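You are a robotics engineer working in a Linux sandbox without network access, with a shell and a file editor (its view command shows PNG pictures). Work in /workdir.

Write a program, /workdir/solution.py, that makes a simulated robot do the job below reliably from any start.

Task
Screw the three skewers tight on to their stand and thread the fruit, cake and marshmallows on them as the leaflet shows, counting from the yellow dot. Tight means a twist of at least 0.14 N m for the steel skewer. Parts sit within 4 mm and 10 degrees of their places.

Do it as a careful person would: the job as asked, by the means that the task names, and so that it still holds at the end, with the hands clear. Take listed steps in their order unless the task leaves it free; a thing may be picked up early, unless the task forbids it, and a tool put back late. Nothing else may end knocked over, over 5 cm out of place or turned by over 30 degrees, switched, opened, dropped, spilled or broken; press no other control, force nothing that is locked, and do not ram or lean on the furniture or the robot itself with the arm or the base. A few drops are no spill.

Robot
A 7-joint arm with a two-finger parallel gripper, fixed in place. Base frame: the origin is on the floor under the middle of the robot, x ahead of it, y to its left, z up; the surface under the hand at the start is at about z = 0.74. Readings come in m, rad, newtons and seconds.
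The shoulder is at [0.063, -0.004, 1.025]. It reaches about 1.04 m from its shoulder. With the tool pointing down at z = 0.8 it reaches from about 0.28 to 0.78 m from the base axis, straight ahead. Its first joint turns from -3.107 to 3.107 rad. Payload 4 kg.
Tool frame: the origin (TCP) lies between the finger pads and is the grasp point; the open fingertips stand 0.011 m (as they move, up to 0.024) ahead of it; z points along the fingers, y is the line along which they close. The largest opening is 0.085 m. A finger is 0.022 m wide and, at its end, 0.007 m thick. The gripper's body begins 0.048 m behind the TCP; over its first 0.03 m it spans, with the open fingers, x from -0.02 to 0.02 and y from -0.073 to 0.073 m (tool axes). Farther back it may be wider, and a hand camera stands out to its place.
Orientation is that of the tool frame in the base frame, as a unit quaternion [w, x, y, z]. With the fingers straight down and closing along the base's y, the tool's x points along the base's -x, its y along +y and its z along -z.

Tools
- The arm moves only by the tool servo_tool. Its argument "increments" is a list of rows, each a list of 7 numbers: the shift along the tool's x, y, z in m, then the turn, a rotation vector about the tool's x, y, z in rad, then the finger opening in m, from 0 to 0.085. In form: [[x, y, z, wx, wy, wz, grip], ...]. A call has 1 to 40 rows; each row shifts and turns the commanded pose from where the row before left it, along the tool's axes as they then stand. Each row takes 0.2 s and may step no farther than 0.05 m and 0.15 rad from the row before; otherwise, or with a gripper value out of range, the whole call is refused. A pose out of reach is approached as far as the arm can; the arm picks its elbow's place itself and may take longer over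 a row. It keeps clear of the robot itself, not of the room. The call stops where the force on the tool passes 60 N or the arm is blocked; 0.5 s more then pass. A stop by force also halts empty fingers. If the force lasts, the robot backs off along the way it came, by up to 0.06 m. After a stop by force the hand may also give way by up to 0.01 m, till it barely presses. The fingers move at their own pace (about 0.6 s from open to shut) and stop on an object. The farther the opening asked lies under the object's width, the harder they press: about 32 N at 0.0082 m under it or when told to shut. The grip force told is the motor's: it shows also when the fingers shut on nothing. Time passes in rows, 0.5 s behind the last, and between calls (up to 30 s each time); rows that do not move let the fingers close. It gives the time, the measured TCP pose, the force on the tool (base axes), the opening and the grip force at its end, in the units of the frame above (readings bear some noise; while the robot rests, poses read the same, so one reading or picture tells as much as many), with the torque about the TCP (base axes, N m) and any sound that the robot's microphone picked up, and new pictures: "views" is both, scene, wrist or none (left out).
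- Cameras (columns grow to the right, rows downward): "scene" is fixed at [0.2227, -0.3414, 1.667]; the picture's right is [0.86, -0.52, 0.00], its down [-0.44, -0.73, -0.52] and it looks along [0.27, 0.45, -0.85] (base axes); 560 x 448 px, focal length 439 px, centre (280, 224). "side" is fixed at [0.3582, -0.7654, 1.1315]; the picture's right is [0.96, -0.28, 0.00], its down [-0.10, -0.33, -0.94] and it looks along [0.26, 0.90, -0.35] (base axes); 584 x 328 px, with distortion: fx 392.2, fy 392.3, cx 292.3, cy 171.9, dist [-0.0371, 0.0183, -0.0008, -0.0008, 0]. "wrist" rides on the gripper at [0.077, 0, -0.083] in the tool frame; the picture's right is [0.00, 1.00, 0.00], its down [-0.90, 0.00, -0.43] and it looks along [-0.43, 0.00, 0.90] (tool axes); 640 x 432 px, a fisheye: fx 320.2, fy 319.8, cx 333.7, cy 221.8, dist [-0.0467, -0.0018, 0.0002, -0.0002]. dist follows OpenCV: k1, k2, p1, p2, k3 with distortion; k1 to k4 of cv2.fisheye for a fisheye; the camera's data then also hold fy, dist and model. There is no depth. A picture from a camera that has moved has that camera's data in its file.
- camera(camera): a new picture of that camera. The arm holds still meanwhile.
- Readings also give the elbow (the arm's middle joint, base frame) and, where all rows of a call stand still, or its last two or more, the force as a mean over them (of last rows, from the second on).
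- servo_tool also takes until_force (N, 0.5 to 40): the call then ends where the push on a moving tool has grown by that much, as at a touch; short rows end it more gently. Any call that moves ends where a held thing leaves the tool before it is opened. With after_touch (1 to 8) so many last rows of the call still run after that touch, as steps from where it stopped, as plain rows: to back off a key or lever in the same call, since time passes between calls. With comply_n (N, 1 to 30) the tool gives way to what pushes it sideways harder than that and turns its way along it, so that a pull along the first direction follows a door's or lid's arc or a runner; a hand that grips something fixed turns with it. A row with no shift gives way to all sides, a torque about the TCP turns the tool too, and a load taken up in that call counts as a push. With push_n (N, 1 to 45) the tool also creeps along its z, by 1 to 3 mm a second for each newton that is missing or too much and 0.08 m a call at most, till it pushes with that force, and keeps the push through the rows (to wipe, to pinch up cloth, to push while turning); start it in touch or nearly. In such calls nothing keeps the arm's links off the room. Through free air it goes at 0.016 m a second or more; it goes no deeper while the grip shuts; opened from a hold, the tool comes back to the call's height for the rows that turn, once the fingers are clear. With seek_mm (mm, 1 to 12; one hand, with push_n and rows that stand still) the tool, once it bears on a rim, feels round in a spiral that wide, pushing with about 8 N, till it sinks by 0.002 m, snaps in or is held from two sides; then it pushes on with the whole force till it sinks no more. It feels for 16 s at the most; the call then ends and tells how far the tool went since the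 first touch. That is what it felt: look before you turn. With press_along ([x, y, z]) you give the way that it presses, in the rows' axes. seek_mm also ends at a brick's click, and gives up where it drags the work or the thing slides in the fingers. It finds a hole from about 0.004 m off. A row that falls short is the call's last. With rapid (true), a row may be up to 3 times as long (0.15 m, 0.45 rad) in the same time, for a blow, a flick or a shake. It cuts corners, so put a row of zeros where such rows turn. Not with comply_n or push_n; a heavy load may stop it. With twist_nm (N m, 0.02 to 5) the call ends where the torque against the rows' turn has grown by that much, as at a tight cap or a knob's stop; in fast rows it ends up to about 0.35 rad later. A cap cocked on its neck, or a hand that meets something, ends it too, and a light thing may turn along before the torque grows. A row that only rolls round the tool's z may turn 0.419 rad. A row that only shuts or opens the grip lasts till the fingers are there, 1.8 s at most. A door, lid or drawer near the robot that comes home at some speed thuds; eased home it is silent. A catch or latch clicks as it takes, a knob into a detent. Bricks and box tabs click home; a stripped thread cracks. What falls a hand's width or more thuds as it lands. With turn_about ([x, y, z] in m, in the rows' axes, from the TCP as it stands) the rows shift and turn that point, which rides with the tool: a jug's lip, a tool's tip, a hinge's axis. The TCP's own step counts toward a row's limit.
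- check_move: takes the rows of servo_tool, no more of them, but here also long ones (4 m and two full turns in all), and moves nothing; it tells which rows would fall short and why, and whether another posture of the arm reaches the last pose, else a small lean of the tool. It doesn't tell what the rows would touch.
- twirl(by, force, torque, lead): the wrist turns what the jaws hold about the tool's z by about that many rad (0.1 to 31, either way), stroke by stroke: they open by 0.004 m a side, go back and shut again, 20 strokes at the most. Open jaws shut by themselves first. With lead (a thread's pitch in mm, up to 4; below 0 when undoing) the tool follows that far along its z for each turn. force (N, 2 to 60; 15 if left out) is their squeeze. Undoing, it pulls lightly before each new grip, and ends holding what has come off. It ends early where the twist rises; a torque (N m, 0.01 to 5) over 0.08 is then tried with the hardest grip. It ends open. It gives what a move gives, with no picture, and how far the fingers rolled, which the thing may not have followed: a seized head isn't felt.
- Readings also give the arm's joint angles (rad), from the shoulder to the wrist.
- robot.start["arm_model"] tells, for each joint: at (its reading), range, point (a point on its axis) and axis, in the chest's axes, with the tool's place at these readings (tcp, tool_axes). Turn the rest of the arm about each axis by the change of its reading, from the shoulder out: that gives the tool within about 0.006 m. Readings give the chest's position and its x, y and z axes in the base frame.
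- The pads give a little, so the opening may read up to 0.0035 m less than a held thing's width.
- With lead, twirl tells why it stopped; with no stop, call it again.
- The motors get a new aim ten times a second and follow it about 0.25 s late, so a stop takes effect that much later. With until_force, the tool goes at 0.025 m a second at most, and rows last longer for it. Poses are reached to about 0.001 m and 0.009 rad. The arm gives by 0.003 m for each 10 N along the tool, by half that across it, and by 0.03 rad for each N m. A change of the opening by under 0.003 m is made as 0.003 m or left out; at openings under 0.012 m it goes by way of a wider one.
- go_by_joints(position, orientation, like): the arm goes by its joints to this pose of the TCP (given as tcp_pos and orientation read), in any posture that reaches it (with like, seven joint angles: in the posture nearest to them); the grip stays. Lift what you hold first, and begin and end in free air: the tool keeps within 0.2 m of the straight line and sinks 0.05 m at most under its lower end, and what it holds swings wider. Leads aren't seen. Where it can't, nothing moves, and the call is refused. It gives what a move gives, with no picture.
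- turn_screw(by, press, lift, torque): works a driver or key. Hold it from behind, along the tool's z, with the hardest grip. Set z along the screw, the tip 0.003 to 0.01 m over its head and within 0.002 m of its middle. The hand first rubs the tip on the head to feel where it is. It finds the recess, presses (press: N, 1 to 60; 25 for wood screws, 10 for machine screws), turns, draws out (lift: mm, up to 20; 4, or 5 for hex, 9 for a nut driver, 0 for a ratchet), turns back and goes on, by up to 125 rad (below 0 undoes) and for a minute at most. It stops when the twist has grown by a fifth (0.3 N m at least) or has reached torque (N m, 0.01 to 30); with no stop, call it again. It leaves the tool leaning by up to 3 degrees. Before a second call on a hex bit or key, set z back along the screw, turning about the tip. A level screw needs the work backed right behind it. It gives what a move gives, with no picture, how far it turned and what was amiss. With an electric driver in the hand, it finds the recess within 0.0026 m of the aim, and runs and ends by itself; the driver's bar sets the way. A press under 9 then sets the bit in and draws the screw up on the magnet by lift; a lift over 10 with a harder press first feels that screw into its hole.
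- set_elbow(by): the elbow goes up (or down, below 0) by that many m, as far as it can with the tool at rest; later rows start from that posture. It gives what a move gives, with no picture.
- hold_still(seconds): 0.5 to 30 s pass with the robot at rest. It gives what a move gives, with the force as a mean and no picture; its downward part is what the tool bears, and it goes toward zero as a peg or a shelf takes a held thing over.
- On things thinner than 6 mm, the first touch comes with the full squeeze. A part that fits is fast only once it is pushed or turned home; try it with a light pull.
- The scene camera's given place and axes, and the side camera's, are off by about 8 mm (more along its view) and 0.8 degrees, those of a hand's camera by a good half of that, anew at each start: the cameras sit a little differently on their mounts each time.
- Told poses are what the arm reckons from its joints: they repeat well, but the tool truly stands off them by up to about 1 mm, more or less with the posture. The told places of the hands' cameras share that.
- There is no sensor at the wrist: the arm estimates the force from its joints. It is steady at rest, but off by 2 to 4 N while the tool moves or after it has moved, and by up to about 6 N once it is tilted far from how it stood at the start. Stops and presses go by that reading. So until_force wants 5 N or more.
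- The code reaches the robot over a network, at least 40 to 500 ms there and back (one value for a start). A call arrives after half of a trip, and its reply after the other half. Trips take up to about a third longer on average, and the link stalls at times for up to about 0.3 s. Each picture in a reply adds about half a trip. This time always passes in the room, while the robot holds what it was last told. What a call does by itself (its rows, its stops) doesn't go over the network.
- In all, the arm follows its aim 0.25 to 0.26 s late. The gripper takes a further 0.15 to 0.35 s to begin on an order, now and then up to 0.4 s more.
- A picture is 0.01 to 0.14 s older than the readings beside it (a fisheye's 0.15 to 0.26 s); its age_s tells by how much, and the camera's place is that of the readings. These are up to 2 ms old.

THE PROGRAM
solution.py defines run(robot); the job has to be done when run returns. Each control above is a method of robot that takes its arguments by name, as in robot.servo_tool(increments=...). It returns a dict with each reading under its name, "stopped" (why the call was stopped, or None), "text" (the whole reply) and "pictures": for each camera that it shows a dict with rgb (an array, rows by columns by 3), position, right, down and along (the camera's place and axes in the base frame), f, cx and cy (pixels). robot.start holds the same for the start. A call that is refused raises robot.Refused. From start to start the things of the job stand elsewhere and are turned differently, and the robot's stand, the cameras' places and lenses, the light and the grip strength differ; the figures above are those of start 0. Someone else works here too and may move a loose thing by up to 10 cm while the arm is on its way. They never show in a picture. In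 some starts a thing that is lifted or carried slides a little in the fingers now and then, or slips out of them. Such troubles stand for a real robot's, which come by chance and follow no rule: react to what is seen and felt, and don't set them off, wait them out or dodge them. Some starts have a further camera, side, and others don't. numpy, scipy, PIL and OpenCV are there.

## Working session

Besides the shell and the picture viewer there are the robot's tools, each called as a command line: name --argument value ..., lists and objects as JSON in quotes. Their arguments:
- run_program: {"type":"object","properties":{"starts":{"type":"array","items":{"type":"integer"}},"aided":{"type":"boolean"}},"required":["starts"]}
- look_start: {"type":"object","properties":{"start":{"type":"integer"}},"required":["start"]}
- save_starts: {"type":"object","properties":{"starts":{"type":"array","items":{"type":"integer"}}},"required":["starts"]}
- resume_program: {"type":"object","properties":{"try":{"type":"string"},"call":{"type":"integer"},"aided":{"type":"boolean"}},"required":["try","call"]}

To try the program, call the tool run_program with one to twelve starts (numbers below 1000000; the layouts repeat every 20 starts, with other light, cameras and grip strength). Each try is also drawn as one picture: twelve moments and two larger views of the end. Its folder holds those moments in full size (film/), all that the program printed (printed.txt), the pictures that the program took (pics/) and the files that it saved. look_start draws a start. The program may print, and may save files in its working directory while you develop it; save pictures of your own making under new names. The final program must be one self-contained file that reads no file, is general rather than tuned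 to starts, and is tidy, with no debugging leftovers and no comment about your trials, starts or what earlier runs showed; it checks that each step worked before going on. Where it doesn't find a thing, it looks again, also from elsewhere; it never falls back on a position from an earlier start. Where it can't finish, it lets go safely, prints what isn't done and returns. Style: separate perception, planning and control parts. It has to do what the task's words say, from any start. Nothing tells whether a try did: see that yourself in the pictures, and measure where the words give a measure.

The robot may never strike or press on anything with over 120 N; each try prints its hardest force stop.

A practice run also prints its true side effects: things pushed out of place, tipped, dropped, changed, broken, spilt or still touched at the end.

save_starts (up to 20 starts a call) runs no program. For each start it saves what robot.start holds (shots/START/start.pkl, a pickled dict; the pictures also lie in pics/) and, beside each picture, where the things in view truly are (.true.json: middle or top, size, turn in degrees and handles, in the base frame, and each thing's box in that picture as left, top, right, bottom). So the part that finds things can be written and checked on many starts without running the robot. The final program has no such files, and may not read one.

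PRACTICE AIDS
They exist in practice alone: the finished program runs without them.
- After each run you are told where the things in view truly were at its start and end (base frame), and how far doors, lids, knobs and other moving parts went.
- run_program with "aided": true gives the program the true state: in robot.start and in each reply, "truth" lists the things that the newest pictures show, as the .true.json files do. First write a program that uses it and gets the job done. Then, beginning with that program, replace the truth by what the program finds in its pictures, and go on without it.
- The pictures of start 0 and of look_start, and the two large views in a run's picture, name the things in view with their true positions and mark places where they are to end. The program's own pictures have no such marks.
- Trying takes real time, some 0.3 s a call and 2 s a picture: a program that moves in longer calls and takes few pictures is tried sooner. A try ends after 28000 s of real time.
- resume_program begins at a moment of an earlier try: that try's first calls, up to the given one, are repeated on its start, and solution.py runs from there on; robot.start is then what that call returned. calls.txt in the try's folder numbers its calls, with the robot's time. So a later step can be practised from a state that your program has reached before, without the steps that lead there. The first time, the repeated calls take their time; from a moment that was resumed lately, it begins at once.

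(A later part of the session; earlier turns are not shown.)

run_program --starts '[43,47,33,35,36,37,38,39]' --aided true

```text
start 43: the program ran to its end; ended at 2034 s after 1194 calls; force stops 0; side effects: none; picture: runs/027_start43/film.png
truly, at the start (base frame, m): cake cube middle [0.564, 0.473, 0.765], turned 158.0 degrees; cored strawberry middle [0.693, 0.158, 0.754], turned -109.0 degrees; marshmallow middle [0.747, 0.165, 0.753], turned -10.0 degrees; pineapple chunk middle [0.712, -0.087, 0.75], turned 11.0 degrees; melon round middle [0.459, -0.017, 0.751], turned 19.0 degrees; pineapple chunk middle [0.535, -0.38, 0.75], turned 65.0 degrees; cake cube middle [0.471, 0.194, 0.753], turned 20.0 degrees; melon round middle [0.476, -0.111, 0.751], turned 73.0 degrees; marshmallow middle [0.495, 0.251, 0.753], turned -9.0 degrees; cored strawberry middle [0.674, 0.106, 0.754], turned 164.0 degrees; melon round middle [0.635, -0.457, 0.751], turned -96.0 degrees; marshmallow middle [0.509, 0.415, 0.765], turned 65.0 degrees; cake cube middle [0.73, 0.095, 0.753], turned 178.0 degrees; cored strawberry middle [0.651, 0.29, 0.754], turned 175.0 degrees; pineapple chunk middle [0.789, -0.182, 0.75], turned -51.0 degrees; steel skewer middle [0.712, -0.406, 0.749], turned 179.0 degrees
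truly, at the end (base frame, m): cake cube middle [0.585, 0.131, 0.789], turned 94.0 degrees; cored strawberry middle [0.585, 0.13, 0.816], turned -67.0 degrees; marshmallow middle [0.585, 0.13, 0.843], turned -1.0 degrees; pineapple chunk middle [0.585, 0.05, 0.786], turned 1.0 degrees; melon round middle [0.585, 0.13, 0.887], turned 31.0 degrees; pineapple chunk middle [0.585, -0.03, 0.888], turned 90.0 degrees; cake cube middle [0.585, 0.05, 0.809], turned -95.0 degrees; melon round middle [0.585, 0.05, 0.833], turned 29.0 degrees; marshmallow middle [0.585, 0.05, 0.857], turned -82.0 degrees; cored strawberry middle [0.585, -0.03, 0.864], turned 135.0 degrees; melon round middle [0.585, -0.029, 0.787], turned -20.0 degrees; marshmallow middle [0.586, -0.03, 0.811], turned 46.0 degrees; cake cube middle [0.586, -0.031, 0.837], turned 176.0 degrees; cored strawberry middle [0.585, 0.051, 0.884], turned -168.0 degrees; pineapple chunk middle [0.585, 0.13, 0.866], turned 1.0 degrees; steel skewer middle [0.585, 0.05, 0.837], turned 148.0 degrees
1938 thread the pineapple on skewer 3: no pineapple is in sight
2034 All three skewers are screwed on and threaded.

start 47: the program ran to its end; ended at 1829 s after 1076 calls; force stops 0; side effects: none; picture: runs/027_start47/film.png
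truly, at the start (base frame, m): cake cube middle [0.491, 0.349, 0.754], turned -68.0 degrees; cored strawberry middle [0.691, 0.15, 0.754], turned -173.0 degrees; marshmallow middle [0.753, 0.427, 0.753], turned -166.0 degrees; pineapple chunk middle [0.567, -0.294, 0.762], turned 130.0 degrees; melon round middle [0.751, -0.326, 0.751], turned -142.0 degrees; pineapple chunk middle [0.564, -0.175, 0.762], turned 3.0 degrees; cake cube middle [0.748, 0.227, 0.754], turned -106.0 degrees; melon round middle [0.761, 0.027, 0.751], turned 125.0 degrees; marshmallow middle [0.495, 0.445, 0.753], turned 103.0 degrees; cored strawberry middle [0.645, 0.467, 0.754], turned -126.0 degrees; melon round middle [0.658, -0.343, 0.751], turned -150.0 degrees; marshmallow middle [0.483, 0.279, 0.753], turned -142.0 degrees; cake cube middle [0.467, 0.19, 0.753], turned -95.0 degrees; cored strawberry middle [0.672, 0.307, 0.766], turned 41.0 degrees; pineapple chunk middle [0.526, -0.381, 0.75], turned 5.0 degrees; steel skewer middle [0.731, -0.073, 0.749], turned -127.0 degrees
truly, at the end (base frame, m): cake cube middle [0.584, -0.03, 0.837], turned 3.0 degrees; cored strawberry middle [0.584, 0.05, 0.884], turned -149.0 degrees; marshmallow middle [0.585, 0.13, 0.843], turned 172.0 degrees; pineapple chunk middle [0.584, 0.13, 0.866], turned -178.0 degrees; melon round middle [0.585, -0.03, 0.787], turned -82.0 degrees; pineapple chunk middle [0.585, 0.049, 0.786], turned -3.0 degrees; cake cube middle [0.585, 0.05, 0.809], turned -179.0 degrees; melon round middle [0.585, 0.13, 0.887], turned 144.0 degrees; marshmallow middle [0.584, -0.029, 0.811], turned 89.0 degrees; cored strawberry middle [0.585, -0.03, 0.864], turned -170.0 degrees; melon round middle [0.585, 0.049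, 0.833], turned -134.0 degrees; marshmallow middle [0.585, 0.049, 0.857], turned -173.0 degrees; cake cube middle [0.585, 0.13, 0.789], turned -178.0 degrees; cored strawberry middle [0.584, 0.13, 0.816], turned 17.0 degrees; pineapple chunk middle [0.585, -0.03, 0.888], turned 0.0 degrees; steel skewer middle [0.585, -0.03, 0.837], turned -151.0 degrees
1639 thread the melon on skewer 1: the melon is not between the fingers
1829 All three skewers are screwed on and threaded.

start 33: the program ran to its end; ended at 2037 s after 1011 calls; force stops 0; side effects: none; picture: runs/027_start33/film.png
truly, at the start (base frame, m): cake cube middle [0.465, 0.036, 0.753], turned -100.0 degrees; cored strawberry middle [0.508, 0.093, 0.754], turned -162.0 degrees; marshmallow middle [0.601, 0.314, 0.753], turned 75.0 degrees; pineapple chunk middle [0.708, -0.389, 0.75], turned 72.0 degrees; melon round middle [0.478, -0.245, 0.751], turned 170.0 degrees; pineapple chunk middle [0.607, -0.488, 0.757], turned 41.0 degrees; cake cube middle [0.586, 0.059, 0.753], turned 9.0 degrees; melon round middle [0.641, -0.549, 0.751], turned 92.0 degrees; marshmallow middle [0.741, 0.223, 0.753], turned 75.0 degrees; cored strawberry middle [0.655, 0.33, 0.754], turned 124.0 degrees; melon round middle [0.49, -0.344, 0.751], turned -42.0 degrees; marshmallow middle [0.754, -0.073, 0.753], turned -102.0 degrees; cake cube middle [0.482, 0.22, 0.753], turned 0.0 degrees; cored strawberry middle [0.511, 0.301, 0.754], turned 174.0 degrees; pineapple chunk middle [0.498, -0.157, 0.75], turned -87.0 degrees; steel skewer middle [0.757, -0.287, 0.749], turned 179.0 degrees
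truly, at the end (base frame, m): cake cube middle [0.585, -0.019, 0.789], turned 92.0 degrees; cored strawberry middle [0.584, -0.181, 0.864], turned -177.0 degrees; marshmallow middle [0.584, -0.18, 0.811], turned 44.0 degrees; pineapple chunk middle [0.584, -0.101, 0.786], turned 90.0 degrees; melon round middle [0.585, -0.1, 0.833], turned -99.0 degrees; pineapple chunk middle [0.585, -0.181, 0.888], turned 91.0 degrees; cake cube middle [0.584, -0.181, 0.837], turned 89.0 degrees; melon round middle [0.584, -0.019, 0.887], turned 137.0 degrees; marshmallow middle [0.584, -0.1, 0.857], turned 52.0 degrees; cored strawberry middle [0.585, -0.02, 0.816], turned 85.0 degrees; melon round middle [0.584, -0.181, 0.787], turned 20.0 degrees; marshmallow middle [0.584, -0.019, 0.843], turned -104.0 degrees; cake cube middle [0.584, -0.1, 0.809], turned 3.0 degrees; cored strawberry middle [0.584, -0.101, 0.884], turned -172.0 degrees; pineapple chunk middle [0.585, -0.02, 0.866], turned -90.0 degrees; steel skewer middle [0.584, -0.18, 0.837], turned -177.0 degrees
2037 All three skewers are screwed on and threaded.

start 35: the program ran to its end; ended at 1894 s after 1103 calls; force stops 0; side effects: none; picture: runs/027_start35/film.png
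truly, at the start (base frame, m): cake cube middle [0.601, 0.296, 0.765], turned 28.0 degrees; cored strawberry middle [0.556, 0.511, 0.754], turned 129.0 degrees; marshmallow middle [0.605, 0.531, 0.753], turned 172.0 degrees; pineapple chunk middle [0.464, -0.049, 0.75], turned -113.0 degrees; melon round middle [0.79, -0.133, 0.751], turned -133.0 degrees; pineapple chunk middle [0.697, -0.075, 0.75], turned -110.0 degrees; cake cube middle [0.735, 0.425, 0.765], turned 36.0 degrees; melon round middle [0.612, -0.322, 0.751], turned 58.0 degrees; marshmallow middle [0.671, 0.245, 0.753], turned -84.0 degrees; cored strawberry middle [0.462, 0.159, 0.754], turned 116.0 degrees; melon round middle [0.688, 0.063, 0.751], turned 53.0 degrees; marshmallow middle [0.67, 0.37, 0.765], turned 40.0 degrees; cake cube middle [0.704, 0.303, 0.765], turned -5.0 degrees; cored strawberry middle [0.684, 0.162, 0.754], turned -123.0 degrees; pineapple chunk middle [0.5, -0.198, 0.75], turned -128.0 degrees; steel skewer middle [0.618, -0.405, 0.749], turned -39.0 degrees
truly, at the end (base frame, m): cake cube middle [0.583, 0.179, 0.789], turned -4.0 degrees; cored strawberry middle [0.584, 0.1, 0.884], turned 41.0 degrees; marshmallow middle [0.584, 0.1, 0.857], turned -63.0 degrees; pineapple chunk middle [0.584, 0.099, 0.786], turned -5.0 degrees; melon round middle [0.584, 0.019, 0.787], turned -84.0 degrees; pineapple chunk middle [0.583, 0.18, 0.866], turned -90.0 degrees; cake cube middle [0.583, 0.099, 0.809], turned -1.0 degrees; melon round middle [0.584, 0.1, 0.833], turned 73.0 degrees; marshmallow middle [0.582, 0.18, 0.843], turned -142.0 degrees; cored strawberry middle [0.584, 0.18, 0.816], turned 146.0 degrees; melon round middle [0.583, 0.18, 0.887], turned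 25.0 degrees; marshmallow middle [0.585, 0.02, 0.811], turned 41.0 degrees; cake cube middle [0.584, 0.02, 0.837], turned 1.0 degrees; cored strawberry middle [0.584, 0.02, 0.864], turned -137.0 degrees; pineapple chunk middle [0.585, 0.021, 0.888], turned -90.0 degrees; steel skewer middle [0.584, 0.1, 0.837], turned -123.0 degrees
1894 All three skewers are screwed on and threaded.

start 36: the program ran to its end; ended at 1798 s after 1035 calls; force stops 0; side effects: none; picture: runs/027_start36/film.png
truly, at the start (base frame, m): cake cube middle [0.632, 0.348, 0.765], turned 160.0 degrees; cored strawberry middle [0.504, 0.5, 0.754], turned 134.0 degrees; marshmallow middle [0.733, 0.503, 0.753], turned -145.0 degrees; pineapple chunk middle [0.482, -0.287, 0.75], turned -123.0 degrees; melon round middle [0.509, -0.082, 0.751], turned 37.0 degrees; pineapple chunk middle [0.633, -0.108, 0.762], turned 96.0 degrees; cake cube middle [0.72, 0.259, 0.753], turned 11.0 degrees; melon round middle [0.56, -0.166, 0.763], turned -154.0 degrees; marshmallow middle [0.753, 0.413, 0.753], turned 157.0 degrees; cored strawberry middle [0.587, 0.509, 0.754], turned -170.0 degrees; melon round middle [0.765, -0.158, 0.751], turned -4.0 degrees; marshmallow middle [0.691, 0.019, 0.753], turned 104.0 degrees; cake cube middle [0.529, 0.24, 0.754], turned 177.0 degrees; cored strawberry middle [0.479, 0.321, 0.754], turned -82.0 degrees; pineapple chunk middle [0.557, -0.301, 0.75], turned -160.0 degrees; steel skewer middle [0.719, 0.076, 0.749], turned -16.0 degrees
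truly, at the end (base frame, m): cake cube middle [0.585, 0.18, 0.789], turned -179.0 degrees; cored strawberry middle [0.584, 0.1, 0.884], turned 135.0 degrees; marshmallow middle [0.585, 0.181, 0.843], turned -179.0 degrees; pineapple chunk middle [0.585, 0.18, 0.866], turned -91.0 degrees; melon round middle [0.584, 0.181, 0.887], turned 82.0 degrees; pineapple chunk middle [0.584, 0.1, 0.786], turned 90.0 degrees; cake cube middle [0.584, 0.02, 0.837], turned -89.0 degrees; melon round middle [0.584, 0.1, 0.833], turned -165.0 degrees; marshmallow middle [0.585, 0.021, 0.811], turned 162.0 degrees; cored strawberry middle [0.584, 0.02, 0.864], turned 132.0 degrees; melon round middle [0.584, 0.021, 0.787], turned 42.0 degrees; marshmallow middle [0.585, 0.1, 0.857], turned -167.0 degrees; cake cube middle [0.584, 0.1, 0.809], turned 179.0 degrees; cored strawberry middle [0.585, 0.18, 0.816], turned -93.0 degrees; pineapple chunk middle [0.584, 0.019, 0.888], turned -88.0 degrees; steel skewer middle [0.584, 0.18, 0.837], turned 150.0 degrees
1798 All three skewers are screwed on and threaded.

start 37: the program ran to its end; ended at 1977 s after 1060 calls; force stops 0; side effects: none; picture: runs/027_start37/film.png
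truly, at the start (base frame, m): cake cube middle [0.49, 0.22, 0.753], turned -148.0 degrees; cored strawberry middle [0.693, 0.361, 0.766], turned -124.0 degrees; marshmallow middle [0.544, 0.355, 0.765], turned 56.0 degrees; pineapple chunk middle [0.803, -0.017, 0.75], turned 171.0 degrees; melon round middle [0.475, 0.014, 0.751], turned 108.0 degrees; pineapple chunk middle [0.681, -0.093, 0.75], turned 175.0 degrees; cake cube middle [0.766, 0.533, 0.753], turned 175.0 degrees; melon round middle [0.709, 0.182, 0.751], turned 3.0 degrees; marshmallow middle [0.561, 0.523, 0.765], turned 86.0 degrees; cored strawberry middle [0.461, 0.172, 0.754], turned 88.0 degrees; melon round middle [0.672, -0.03, 0.751], turned -59.0 degrees; marshmallow middle [0.505, 0.504, 0.753], turned 117.0 degrees; cake cube middle [0.755, 0.347, 0.753], turned -79.0 degrees; cored strawberry middle [0.498, 0.442, 0.754], turned 154.0 degrees; pineapple chunk middle [0.495, 0.107, 0.75], turned 149.0 degrees; steel skewer middle [0.786, -0.06, 0.749], turned 39.0 degrees
truly, at the end (base frame, m): cake cube middle [0.585, 0.231, 0.789], turned -89.0 degrees; cored strawberry middle [0.584, 0.23, 0.816], turned -143.0 degrees; marshmallow middle [0.585, 0.069, 0.811], turned 72.0 degrees; pineapple chunk middle [0.585, 0.231, 0.866], turned -178.0 degrees; melon round middle [0.585, 0.23, 0.887], turned 111.0 degrees; pineapple chunk middle [0.586, 0.07, 0.888], turned -179.0 degrees; cake cube middle [0.585, 0.069, 0.837], turned -90.0 degrees; melon round middle [0.585, 0.15, 0.833], turned -52.0 degrees; marshmallow middle [0.584, 0.23, 0.843], turned 74.0 degrees; cored strawberry middle [0.586, 0.07, 0.864], turned 64.0 degrees; melon round middle [0.585, 0.07, 0.787], turned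 -89.0 degrees; marshmallow middle [0.586, 0.15, 0.857], turned 128.0 degrees; cake cube middle [0.586, 0.15, 0.809], turned -98.0 degrees; cored strawberry middle [0.585, 0.15, 0.884], turned 155.0 degrees; pineapple chunk middle [0.585, 0.149, 0.786], turned 105.0 degrees; steel skewer middle [0.585, 0.07, 0.837], turned 157.0 degrees
1977 All three skewers are screwed on and threaded.

start 38: the program ran to its end; ended at 1875 s after 1068 calls; force stops 0; side effects: none; picture: runs/027_start38/film.png
truly, at the start (base frame, m): cake cube middle [0.503, 0.486, 0.754], turned -75.0 degrees; cored strawberry middle [0.624, 0.457, 0.766], turned 72.0 degrees; marshmallow middle [0.683, 0.626, 0.753], turned -175.0 degrees; pineapple chunk middle [0.623, -0.07, 0.762], turned 52.0 degrees; melon round middle [0.497, 0.025, 0.751], turned -150.0 degrees; pineapple chunk middle [0.468, -0.122, 0.75], turned 101.0 degrees; cake cube middle [0.404, 0.224, 0.753], turned -117.0 degrees; melon round middle [0.72, 0.272, 0.751], turned -130.0 degrees; marshmallow middle [0.482, 0.307, 0.753], turned -162.0 degrees; cored strawberry middle [0.676, 0.337, 0.754], turned -19.0 degrees; melon round middle [0.729, -0.148, 0.751], turned -173.0 degrees; marshmallow middle [0.593, 0.608, 0.753], turned -175.0 degrees; cake cube middle [0.492, 0.557, 0.753], turned 27.0 degrees; cored strawberry middle [0.484, 0.394, 0.754], turned -50.0 degrees; pineapple chunk middle [0.512, -0.066, 0.756], turned -90.0 degrees; steel skewer middle [0.453, 0.182, 0.749], turned 108.0 degrees
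truly, at the end (base frame, m): cake cube middle [0.584, 0.281, 0.789], turned 90.0 degrees; cored strawberry middle [0.583, 0.279, 0.816], turned 37.0 degrees; marshmallow middle [0.585, 0.2, 0.857], turned -127.0 degrees; pineapple chunk middle [0.585, 0.201, 0.786], turned 90.0 degrees; melon round middle [0.584, 0.199, 0.833], turned -138.0 degrees; pineapple chunk middle [0.584, 0.28, 0.866], turned 90.0 degrees; cake cube middle [0.584, 0.121, 0.837], turned -91.0 degrees; melon round middle [0.584, 0.28, 0.887], turned -73.0 degrees; marshmallow middle [0.584, 0.12, 0.811], turned -113.0 degrees; cored strawberry middle [0.585, 0.201, 0.884], turned -60.0 degrees; melon round middle [0.583, 0.12, 0.787], turned -120.0 degrees; marshmallow middle [0.583, 0.28, 0.843], turned 106.0 degrees; cake cube middle [0.584, 0.201, 0.809], turned -2.0 degrees; cored strawberry middle [0.585, 0.12, 0.864], turned -93.0 degrees; pineapple chunk middle [0.585, 0.12, 0.888], turned -91.0 degrees; steel skewer middle [0.584, 0.28, 0.837], turned 177.0 degrees
1875 All three skewers are screwed on and threaded.

start 39: the program ran to its end; ended at 2858 s after 1788 calls; force stops 0; side effects: none; picture: runs/027_start39/film.png
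truly, at the start (base frame, m): cake cube middle [0.473, 0.552, 0.753], turned -10.0 degrees; cored strawberry middle [0.585, 0.6, 0.754], turned -153.0 degrees; marshmallow middle [0.745, 0.538, 0.753], turned 105.0 degrees; pineapple chunk middle [0.668, 0.102, 0.75], turned 0.0 degrees; melon round middle [0.517, -0.014, 0.763], turned -173.0 degrees; pineapple chunk middle [0.399, -0.079, 0.762], turned 151.0 degrees; cake cube middle [0.495, 0.371, 0.753], turned 154.0 degrees; melon round middle [0.388, 0.098, 0.751], turned 96.0 degrees; marshmallow middle [0.687, 0.167, 0.753], turned -41.0 degrees; cored strawberry middle [0.7, 0.293, 0.754], turned 148.0 degrees; melon round middle [0.781, -0.065, 0.751], turned 119.0 degrees; marshmallow middle [0.745, 0.238, 0.753], turned -114.0 degrees; cake cube middle [0.464, 0.215, 0.753], turned 1.0 degrees; cored strawberry middle [0.523, 0.6, 0.754], turned 29.0 degrees; pineapple chunk middle [0.568, -0.039, 0.75], turned -135.0 degrees; steel skewer middle [0.439, 0.156, 0.749], turned -2.0 degrees
truly, at the end (base frame, m): cake cube middle [0.577, 0.285, 0.789], turned -89.0 degrees; cored strawberry middle [0.574, 0.206, 0.884], turned 140.0 degrees; marshmallow middle [0.575, 0.205, 0.857], turned -73.0 degrees; pineapple chunk middle [0.577, 0.284, 0.866], turned -2.0 degrees; melon round middle [0.574, 0.205, 0.833], turned 152.0 degrees; pineapple chunk middle [0.574, 0.205, 0.786], turned 88.0 degrees; cake cube middle [0.574, 0.204, 0.809], turned 89.0 degrees; melon round middle [0.578, 0.285, 0.887], turned 39.0 degrees; marshmallow middle [0.577, 0.284, 0.843], turned -101.0 degrees; cored strawberry middle [0.571, 0.125, 0.864], turned 131.0 degrees; melon round middle [0.571, 0.124, 0.787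], turned 102.0 degrees; marshmallow middle [0.572, 0.125, 0.811], turned -81.0 degrees; cake cube middle [0.572, 0.125, 0.837], turned 0.0 degrees; cored strawberry middle [0.577, 0.285, 0.816], turned -34.0 degrees; pineapple chunk middle [0.571, 0.125, 0.888], turned -94.0 degrees; steel skewer middle [0.574, 0.205, 0.837], turned 155.0 degrees
1426 tighten skewer 2: the skewer does not get tight
2858 All three skewers are screwed on and threaded.
```

```bash
cd /workdir && ls && wc -l src/*.py && ls runs 2>/dev/null | tail; ls -d */ 
```

```text
__pycache__
dev
pics
runs
shots
solution.py
src
start0
v
   152 src/a_geom.py
   250 src/b1_view.py
   222 src/b2_things.py
   155 src/b3_food.py
   223 src/b4_scene.py
   185 src/c_plan1.py
   340 src/c_plan2.py
   194 src/d_ctrl.py
   403 src/e_job.py
  2124 total
026_start28
026_start31
027_start33
027_start35
027_start36
027_start37
027_start38
027_start39
027_start43
027_start47
__pycache__/
dev/
pics/
runs/
shots/
src/
start0/
v/
```

```bash
cd /workdir && cat src/e_job.py
```

```text
# ======================================================================================
# The job
# ======================================================================================

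# The leaflet's three skewers, counted from the yellow dot; each from the bottom up.
RECIPE = [[FOODS[name] for name in skewer.split()] for skewer in (
    "cake strawberry marshmallow pineapple melon",
    "pineapple cake melon marshmallow strawberry",
    "melon marshmallow cake strawberry pineapple")]


class Job:
    """Takes the leaflet's steps in order. After a setback it looks at everything anew and tries again."""

    TRIES = 8
    THREAD = 21.0       # rad that take a skewer down its stud
    TIGHT = 0.2         # N m that its knob has to take, with a margin for the measure
    ASKEW = 0.07        # rad by which a square piece may be left turned; up to twice that if it resists

    def __init__(self, robot):
        self.arm = Arm(robot)
        self.eye, self.planner = Eye(self.arm), Planner(self.arm.router)
        self.stand = self.scene = None
        self.setbacks = 0       # in the present step
        self.held = None        # the thing in the hand, posed in the tool's frame
        self.errand = None      # the kind and stud of a thing that was picked up and is not yet seen in place

    def steps(self):
        yield "find the stand and the parts", self.get_bearings
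        for number in range(len(RECIPE)):
            yield f"set skewer {number + 1} on its stud", partial(self.set_skewer, number)
            yield f"screw skewer {number + 1} down", partial(self.screw_down, number)
            yield f"tighten skewer {number + 1}", partial(self.tighten, number)
        for layer, foods in enumerate(zip(*RECIPE)):
            for number, food in enumerate(foods):
                yield f"thread the {food.name} on skewer {number + 1}", partial(self.thread, number, layer)
                if food.square:
                    yield f"square the {food.name} on skewer {number + 1}", partial(self.square_up, number)
        yield "take the hand away", self.rise

    def run(self):
        steps = list(self.steps())
        while steps and self.attempt(*steps[0]):
            steps.pop(0)
        if steps:
            self.let_go()
            print("Not done:", "; ".join(name for name, _ in steps))
        else:
            print("All three skewers are screwed on and threaded.")

    def attempt(self, name, step):
        for self.setbacks in range(self.TRIES):
            self.planner.vary(0.3 * max(self.setbacks - 1, 0))
            try:
                if self.setbacks:
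                    self.take_stock()
                step()
                return True
            except Setback as setback:
                print(f"{name}: {setback}")
        return False

    def let_go(self):
        try:
            if self.held:
                self.rise()
                self.put_down(None)
            self.rise()
        except Setback as setback:
            print(f"letting go: {setback}")

    # ---- moving and looking ----

    def load(self):
        """Balls that fill the held thing, in the tool's frame."""
        return moved(self.held.pose, self.held.kind.shape()) if self.held else np.zeros((0, 4))

    def go(self, plan, solids=None):
        """Brings the hand to a plan's first pose."""
        if plan is None:
            raise Setback("no pose for the hand is both clear and within reach")
        if self.arm.is_near(plan.poses[0], 0.015, 0.2):
            self.arm.slide(plan.poses[0])
        else:
            self.arm.travel(plan.poses[0], plan.posture, solids or self.scene.solids(), self.load())

    def rise(self):
        """Lifts the hand straight up until it, and what it holds, is well over the skewers' tips."""
        pose = self.arm.pose
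        shape = moved(pose, np.vstack([hand_balls(self.arm.width), self.load()]))
        self.arm.try_slide(pose.shifted(max(TABLE + 0.22 - (shape[:, 2] - shape[:, 3]).min(), 0) * UP))

    def look(self, plan=None, solids=None):
        """A view, from a plan's first pose or from where the hand is, less what the held thing hides."""
        if plan:
            self.go(plan, solids)
        view = self.eye.look()
        view.hide(moved(view.tool, self.load()))
        return view

    def overview(self):
        """Views of the whole table, from a height that is safe wherever things now lie."""
        skewers = self.stand and not self.stand.bare.all()
        solids = [slab(TABLE + (0.18 if skewers else 0.04)), self.scene.clutter if self.scene else BACKDROP]
        return [self.look(plan, solids) for plan in self.planner.overviews(self.arm.pose.p[1])]

    def wanted(self):
        """How many things of each kind are not yet on the stand."""
        placed = [kind for kind, _ in self.stand.load()]
        return {kind: len(RECIPE) - placed.count(kind) for kind in (SKEWER, *FOODS.values())}

    def get_bearings(self):
        """Finds the stand, learns the camera's colours and mount from it, and finds the parts."""
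        self.eye = Eye(self.arm)
        views = self.overview()
        self.eye.tint = table_tint(views, TABLE)
        for view in views:
            view.sort_colours(self.eye.tint)
        stand = Stand.find(views, TABLE)
        if stand is None:
            raise Setback("the stand is not in sight")
        close = [self.look(plan, [slab(TABLE + 0.04), BACKDROP]) for plan in self.planner.close_ups(stand)]
        self.eye.mount, agreement = calibrate(stand, views + close)
        if agreement < 0.55:
            raise Setback("the views of the stand do not agree")
        for view in views:
            view.settle(self.eye.mount)
        self.stand = stand
        self.scene = Scene(stand, views, self.wanted())

    def take_stock(self):
        """Finds out anew where everything is, also the thing that was on its way."""
        self.rise()
        if self.stand is None:
            return
        in_hand = self.held and self.find_held(self.eye.look())
        self.held = in_hand or self.held
        views = self.overview()
        if not self.stand.follow(views):
            raise Setback("the stand is not in sight")
        if self.errand and not in_hand and self.has_arrived():
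            self.held = None
        for view in views:
            for kind, pose in self.stand.load():
                view.hide(moved(pose, kind.shape()))
        self.scene = Scene(self.stand, views, self.wanted())
        if self.held and not in_hand and len(self.scene.loose(self.held.kind)) == self.wanted()[self.held.kind]:
            self.held = None
        if self.held and (not in_hand or self.held.kind is SKEWER or self.setbacks > 1):
            self.put_down(None)

    # ---- picking up and putting down ----

    def find_held(self, view):
        """The held thing as it now sits in the hand; None if it is gone. Steel is felt, food is seen."""
        if self.held.kind is SKEWER:
            return self.held if self.arm.holds_steel() else None
        return find_in_hand(self.held, view)

    def see_held(self):
        """Makes sure of the held thing; gives the view that was taken, less what that thing hides."""
        view = self.eye.look()
        seen = self.find_held(view)
        if seen is None:
            raise Setback(f"the {self.held.kind.name} is not in the hand")
        self.held = seen
        view.hide(moved(view.tool, self.load()))
        return view

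    def hover(self, kind, number):
        """Brings the hand over a thing of a kind; gives a grip that a look from there bears out."""
        if not self.scene.loose(kind):
            raise Setback(f"no {kind.name} is in sight")
        plan = self.planner.grasp(self.scene, self.scene.loose(kind), number, self.arm.joints)
        self.arm.set_opening(self.planner.PEEK)
        for _ in range(4):
            self.go(plan)
            view = self.look()
            if self.scene.missing(view) or not self.scene.refine(plan.thing, view):
                raise Setback("things are no longer where they were seen")
            plan = self.planner.grasp(self.scene, [plan.thing], number, self.arm.joints, inertia=2.0)
            if plan and self.arm.is_near(plan.poses[0], 0.015, 0.2):
                return plan
        raise Setback(f"the {kind.name} looks different each time")

    def pick(self, kind, number):
        arm, plan = self.arm, self.hover(kind, number)
        over, at = plan.poses
        arm.set_opening(plan.opening)
        arm.reach(over)
        if arm.feel_toward(at) > 0.003:
            raise Setback(f"the fingers met something on their way to the {kind.name}")
        hold = arm.pose.inverse() @ at @ plan.hold
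        if kind is not SKEWER:
            seen = find_in_hand(Thing(kind, hold), self.eye.look())
            if seen is None or np.linalg.norm(np.cross(seen.pose.p - hold.p, unit(hold.p - CAMERA_PLACE))) > 0.005:
                raise Setback(f"the {kind.name} is not between the fingers")
        self.scene.things.remove(plan.thing)
        hold.p[1] = plan.hold.p[1]
        self.held, self.errand = Thing(kind, Pose(hold.p, plan.hold.R)), (kind, number)
        if kind is SKEWER:
            arm.set_opening(0.0)
        else:
            arm.pinch(plan.width)
        arm.slide(over, 0.01)
        self.see_held()

    def put_down(self, number):
        """Lays the held thing in a clearing, so that it can be taken from there for a stud."""
        plan = self.planner.put_down(self.scene, self.held, self.arm.width, number)
        self.go(plan)
        self.arm.feel_toward(plan.poses[1])
        self.arm.set_opening(plan.opening)
        self.held = self.errand = None
        self.scene.things.append(plan.thing)
        self.arm.slide(plan.poses[0])

    def fetch(self, kind, number):
        """Picks a thing up, with a stop in a clearing if need be; gives the plan that delivers it."""
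        for _ in range(4):
            if not self.held:
                self.pick(kind, number)
            plan = self.planner.delivery(self.scene, self.held, self.arm.width, number)
            if plan and plan.cost < self.planner.REGRIP_COST:
                return plan
            self.put_down(number)
        raise Setback(f"no grip on the {kind.name} lets the hand set it in place")

    # ---- at the stand ----

    def confirm_stand(self, view):
        if not self.stand.confirm([view]):
            raise Setback("the stand is no longer where it was seen")

    def line_up(self, plan, number):
        """Brings the held thing right over its stud, and aims anew for as long as looks call for it."""
        for _ in range(5):
            self.go(plan)
            self.confirm_stand(self.see_held())
            plan = self.planner.delivery(self.scene, self.held, self.arm.width, number, self.arm.joints)
            if plan and self.arm.is_near(plan.poses[0], 0.015, 0.2):
                self.arm.reach(plan.poses[1])
                aimed = self.held.pose
                self.see_held()
                if np.linalg.norm((self.arm.pose.R @ (self.held.pose.p - aimed.p))[:2]) < 0.0012:
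                    return plan
        raise Setback(f"the {self.held.kind.name} does not sit still in the hand")

    def release(self, plan):
        """Opens the hand, draws it back the way it came, and looks whether the thing has stayed."""
        self.arm.set_opening(plan.opening)
        self.held = None
        self.arm.slide(plan.poses[1])
        self.arm.slide(plan.poses[0])
        if not self.has_arrived():
            raise Setback(f"the {self.errand[0].name} is not in its place")

    def has_arrived(self):
        """Finds out whether the thing that was on its way is in its place, and counts it if it is."""
        kind, number = self.errand
        if kind is SKEWER:
            arrived = self.feel_rod(number)
        else:
            arrived = self.inspect(kind, number, len(self.stand.stacks[number]))
        if arrived:
            self.stand.add(kind, number)
            self.errand = None
        return arrived

    def inspect(self, food, number, layer):
        """The piece that is seen in a layer of a skewer; None if it is not there."""
        view = self.look(self.planner.inspection(self.stand, number))
        return self.stand.find_piece(food, number, layer, view)

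    def straddle_rod(self, number):
        """Brings the open fingers down round the top of a standing skewer; gives the pose above it."""
        arm, plan = self.arm, self.planner.over_rod(self.stand, number)
        self.go(plan, self.scene.solids() + SKEWER.solids(self.stand.seat(number, 0.004)))
        arm.set_opening(plan.opening)
        self.confirm_stand(self.look())
        over, at = self.planner.over_rod(self.stand, number).poses
        arm.slide(over)
        if arm.feel_toward(at) > 0.003:
            raise Setback("the fingers met the skewer's tip")
        arm.reach(at)
        return over

    def feel_rod(self, number):
        """Tells whether the fingers find a rod where the skewer should stand."""
        over, opening = self.straddle_rod(number), self.arm.opening
        self.arm.set_opening(0.0)
        found = self.arm.holds_steel()
        self.arm.set_opening(opening)
        self.arm.slide(over)
        return found

    def set_skewer(self, number):
        if self.stand.bare[number]:
            plan = self.line_up(self.fetch(SKEWER, number), number)
            self.feel_for_stud(plan)
            self.release(plan)

    def feel_for_stud(self, plan):
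        """Touches down on the stud at several places, and stays where the knob sinks over it."""
        arm, (over, seated) = self.arm, plan.poses[1:]
        spots, depths = self.planner.touch_pattern(seated), []

        def touch(spot):
            arm.slide(Pose(np.array([*spot.p[:2], arm.pose.p[2]]), spot.R))
            arm.feel_toward(spot.shifted(-0.008 * UP), 5.0)
            return arm.pose.p[2]

        for spot in spots:
            depths.append(touch(spot))
            if depths[-1] < max(depths) - 0.0045:
                return
            arm.slide(arm.pose.shifted((max(depths) + 0.003 - depths[-1]) * UP))
            if np.ptp(depths) > 0.0045 and touch(spots[np.argmin(depths)]) < max(depths) - 0.0045:
                return
        raise Setback("the knob does not sink over the stud")

    def screw_down(self, number):
        """Spins the skewer down its thread by the top of its rod."""
        over, opening = self.straddle_rod(number), self.arm.opening
        try:
            self.arm.twirl(self.THREAD)
        finally:
            self.arm.set_opening(opening)
        self.arm.slide(Pose(over.p, self.arm.pose.R))

    def take_hold(self, plan_from):
        """Brings the open fingers round something on the stand, after a look from just before it."""
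        arm = self.arm
        arm.set_opening(self.planner.PEEK)
        self.go(plan_from(None))
        self.confirm_stand(self.look())
        plan = plan_from(arm.joints)
        self.go(plan)
        arm.set_opening(plan.opening)
        if arm.feel_toward(plan.poses[1]) > 0.003:
            raise Setback("the fingers met something on their way")
        return plan

    def tighten(self, number):
        """Turns the knob, stroke by stroke, till it has twice running taken more than the twist asked."""
        plan, firm = self.take_hold(partial(self.planner.at_knob, self.scene, number)), 0
        self.arm.reach(plan.poses[1])
        for _ in range(40):
            twist = self.arm.wrench(self.stand.seat(number).p, self.planner.STROKE)
            firm = firm + 1 if twist > self.TIGHT else 0
            if firm == 2:
                return self.arm.slide(plan.poses[0])
        raise Setback("the skewer does not get tight")

    def thread(self, number, layer):
        if len(self.stand.stacks[number]) == layer:
            plan = self.line_up(self.fetch(RECIPE[number][layer], number), number)
            self.lower(*plan.poses[1:])
            self.release(plan)

    def lower(self, over, down):
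        """Brings the held piece down the rod, with looks past the tip and short of the stack.

        If it leaves the hand on the way, the hand stays clear of where it will have slid to.
        """
        def slid(seen):
            return np.linalg.norm(seen.pose.p - self.held.pose.p) > 0.006

        self.arm.feel_toward(over.shifted(-0.018 * UP))
        seen = self.find_held(self.eye.look())
        if seen and slid(seen):
            self.held = seen
            raise Setback("the skewer's tip missed the hole")
        if seen and self.arm.pose.p[2] > down.p[2] + 0.04:
            self.arm.feel_toward(down.shifted(0.03 * UP))
            seen = self.find_held(self.eye.look())
        if seen and not slid(seen) and self.arm.feel_toward(down) > 0.005:
            raise Setback("the piece sticks on the skewer")

    def square_up(self, number):
        """Turns the top piece of a skewer till its sides are in line with the stand's."""
        *under, food = self.stand.stacks[number]
        for turns in range(5):
            seen = self.inspect(food, number, len(under))
            if seen is None:
                raise Setback(f"the {food.name} is not in its place")
            askew = wrap(turn_between(self.stand.pose.R, seen.pose.R)[2], np.pi / 2)
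            if abs(askew) < self.ASKEW * min(1 + (turns + self.setbacks) / 4, 2):
                return
            askew = np.clip(askew, -0.25, 0.25)
            plan = self.take_hold(partial(self.planner.at_top_piece, self.scene, number, askew))
            try:
                self.arm.pinch(plan.width)
                self.arm.twist(self.stand.seat(number).p, -askew)
            finally:
                self.arm.set_opening(plan.opening)
            self.arm.slide(plan.poses[1])
            self.arm.slide(plan.poses[0])
        raise Setback(f"the {food.name} stays askew")


def run(robot):
    Job(robot).run()
```

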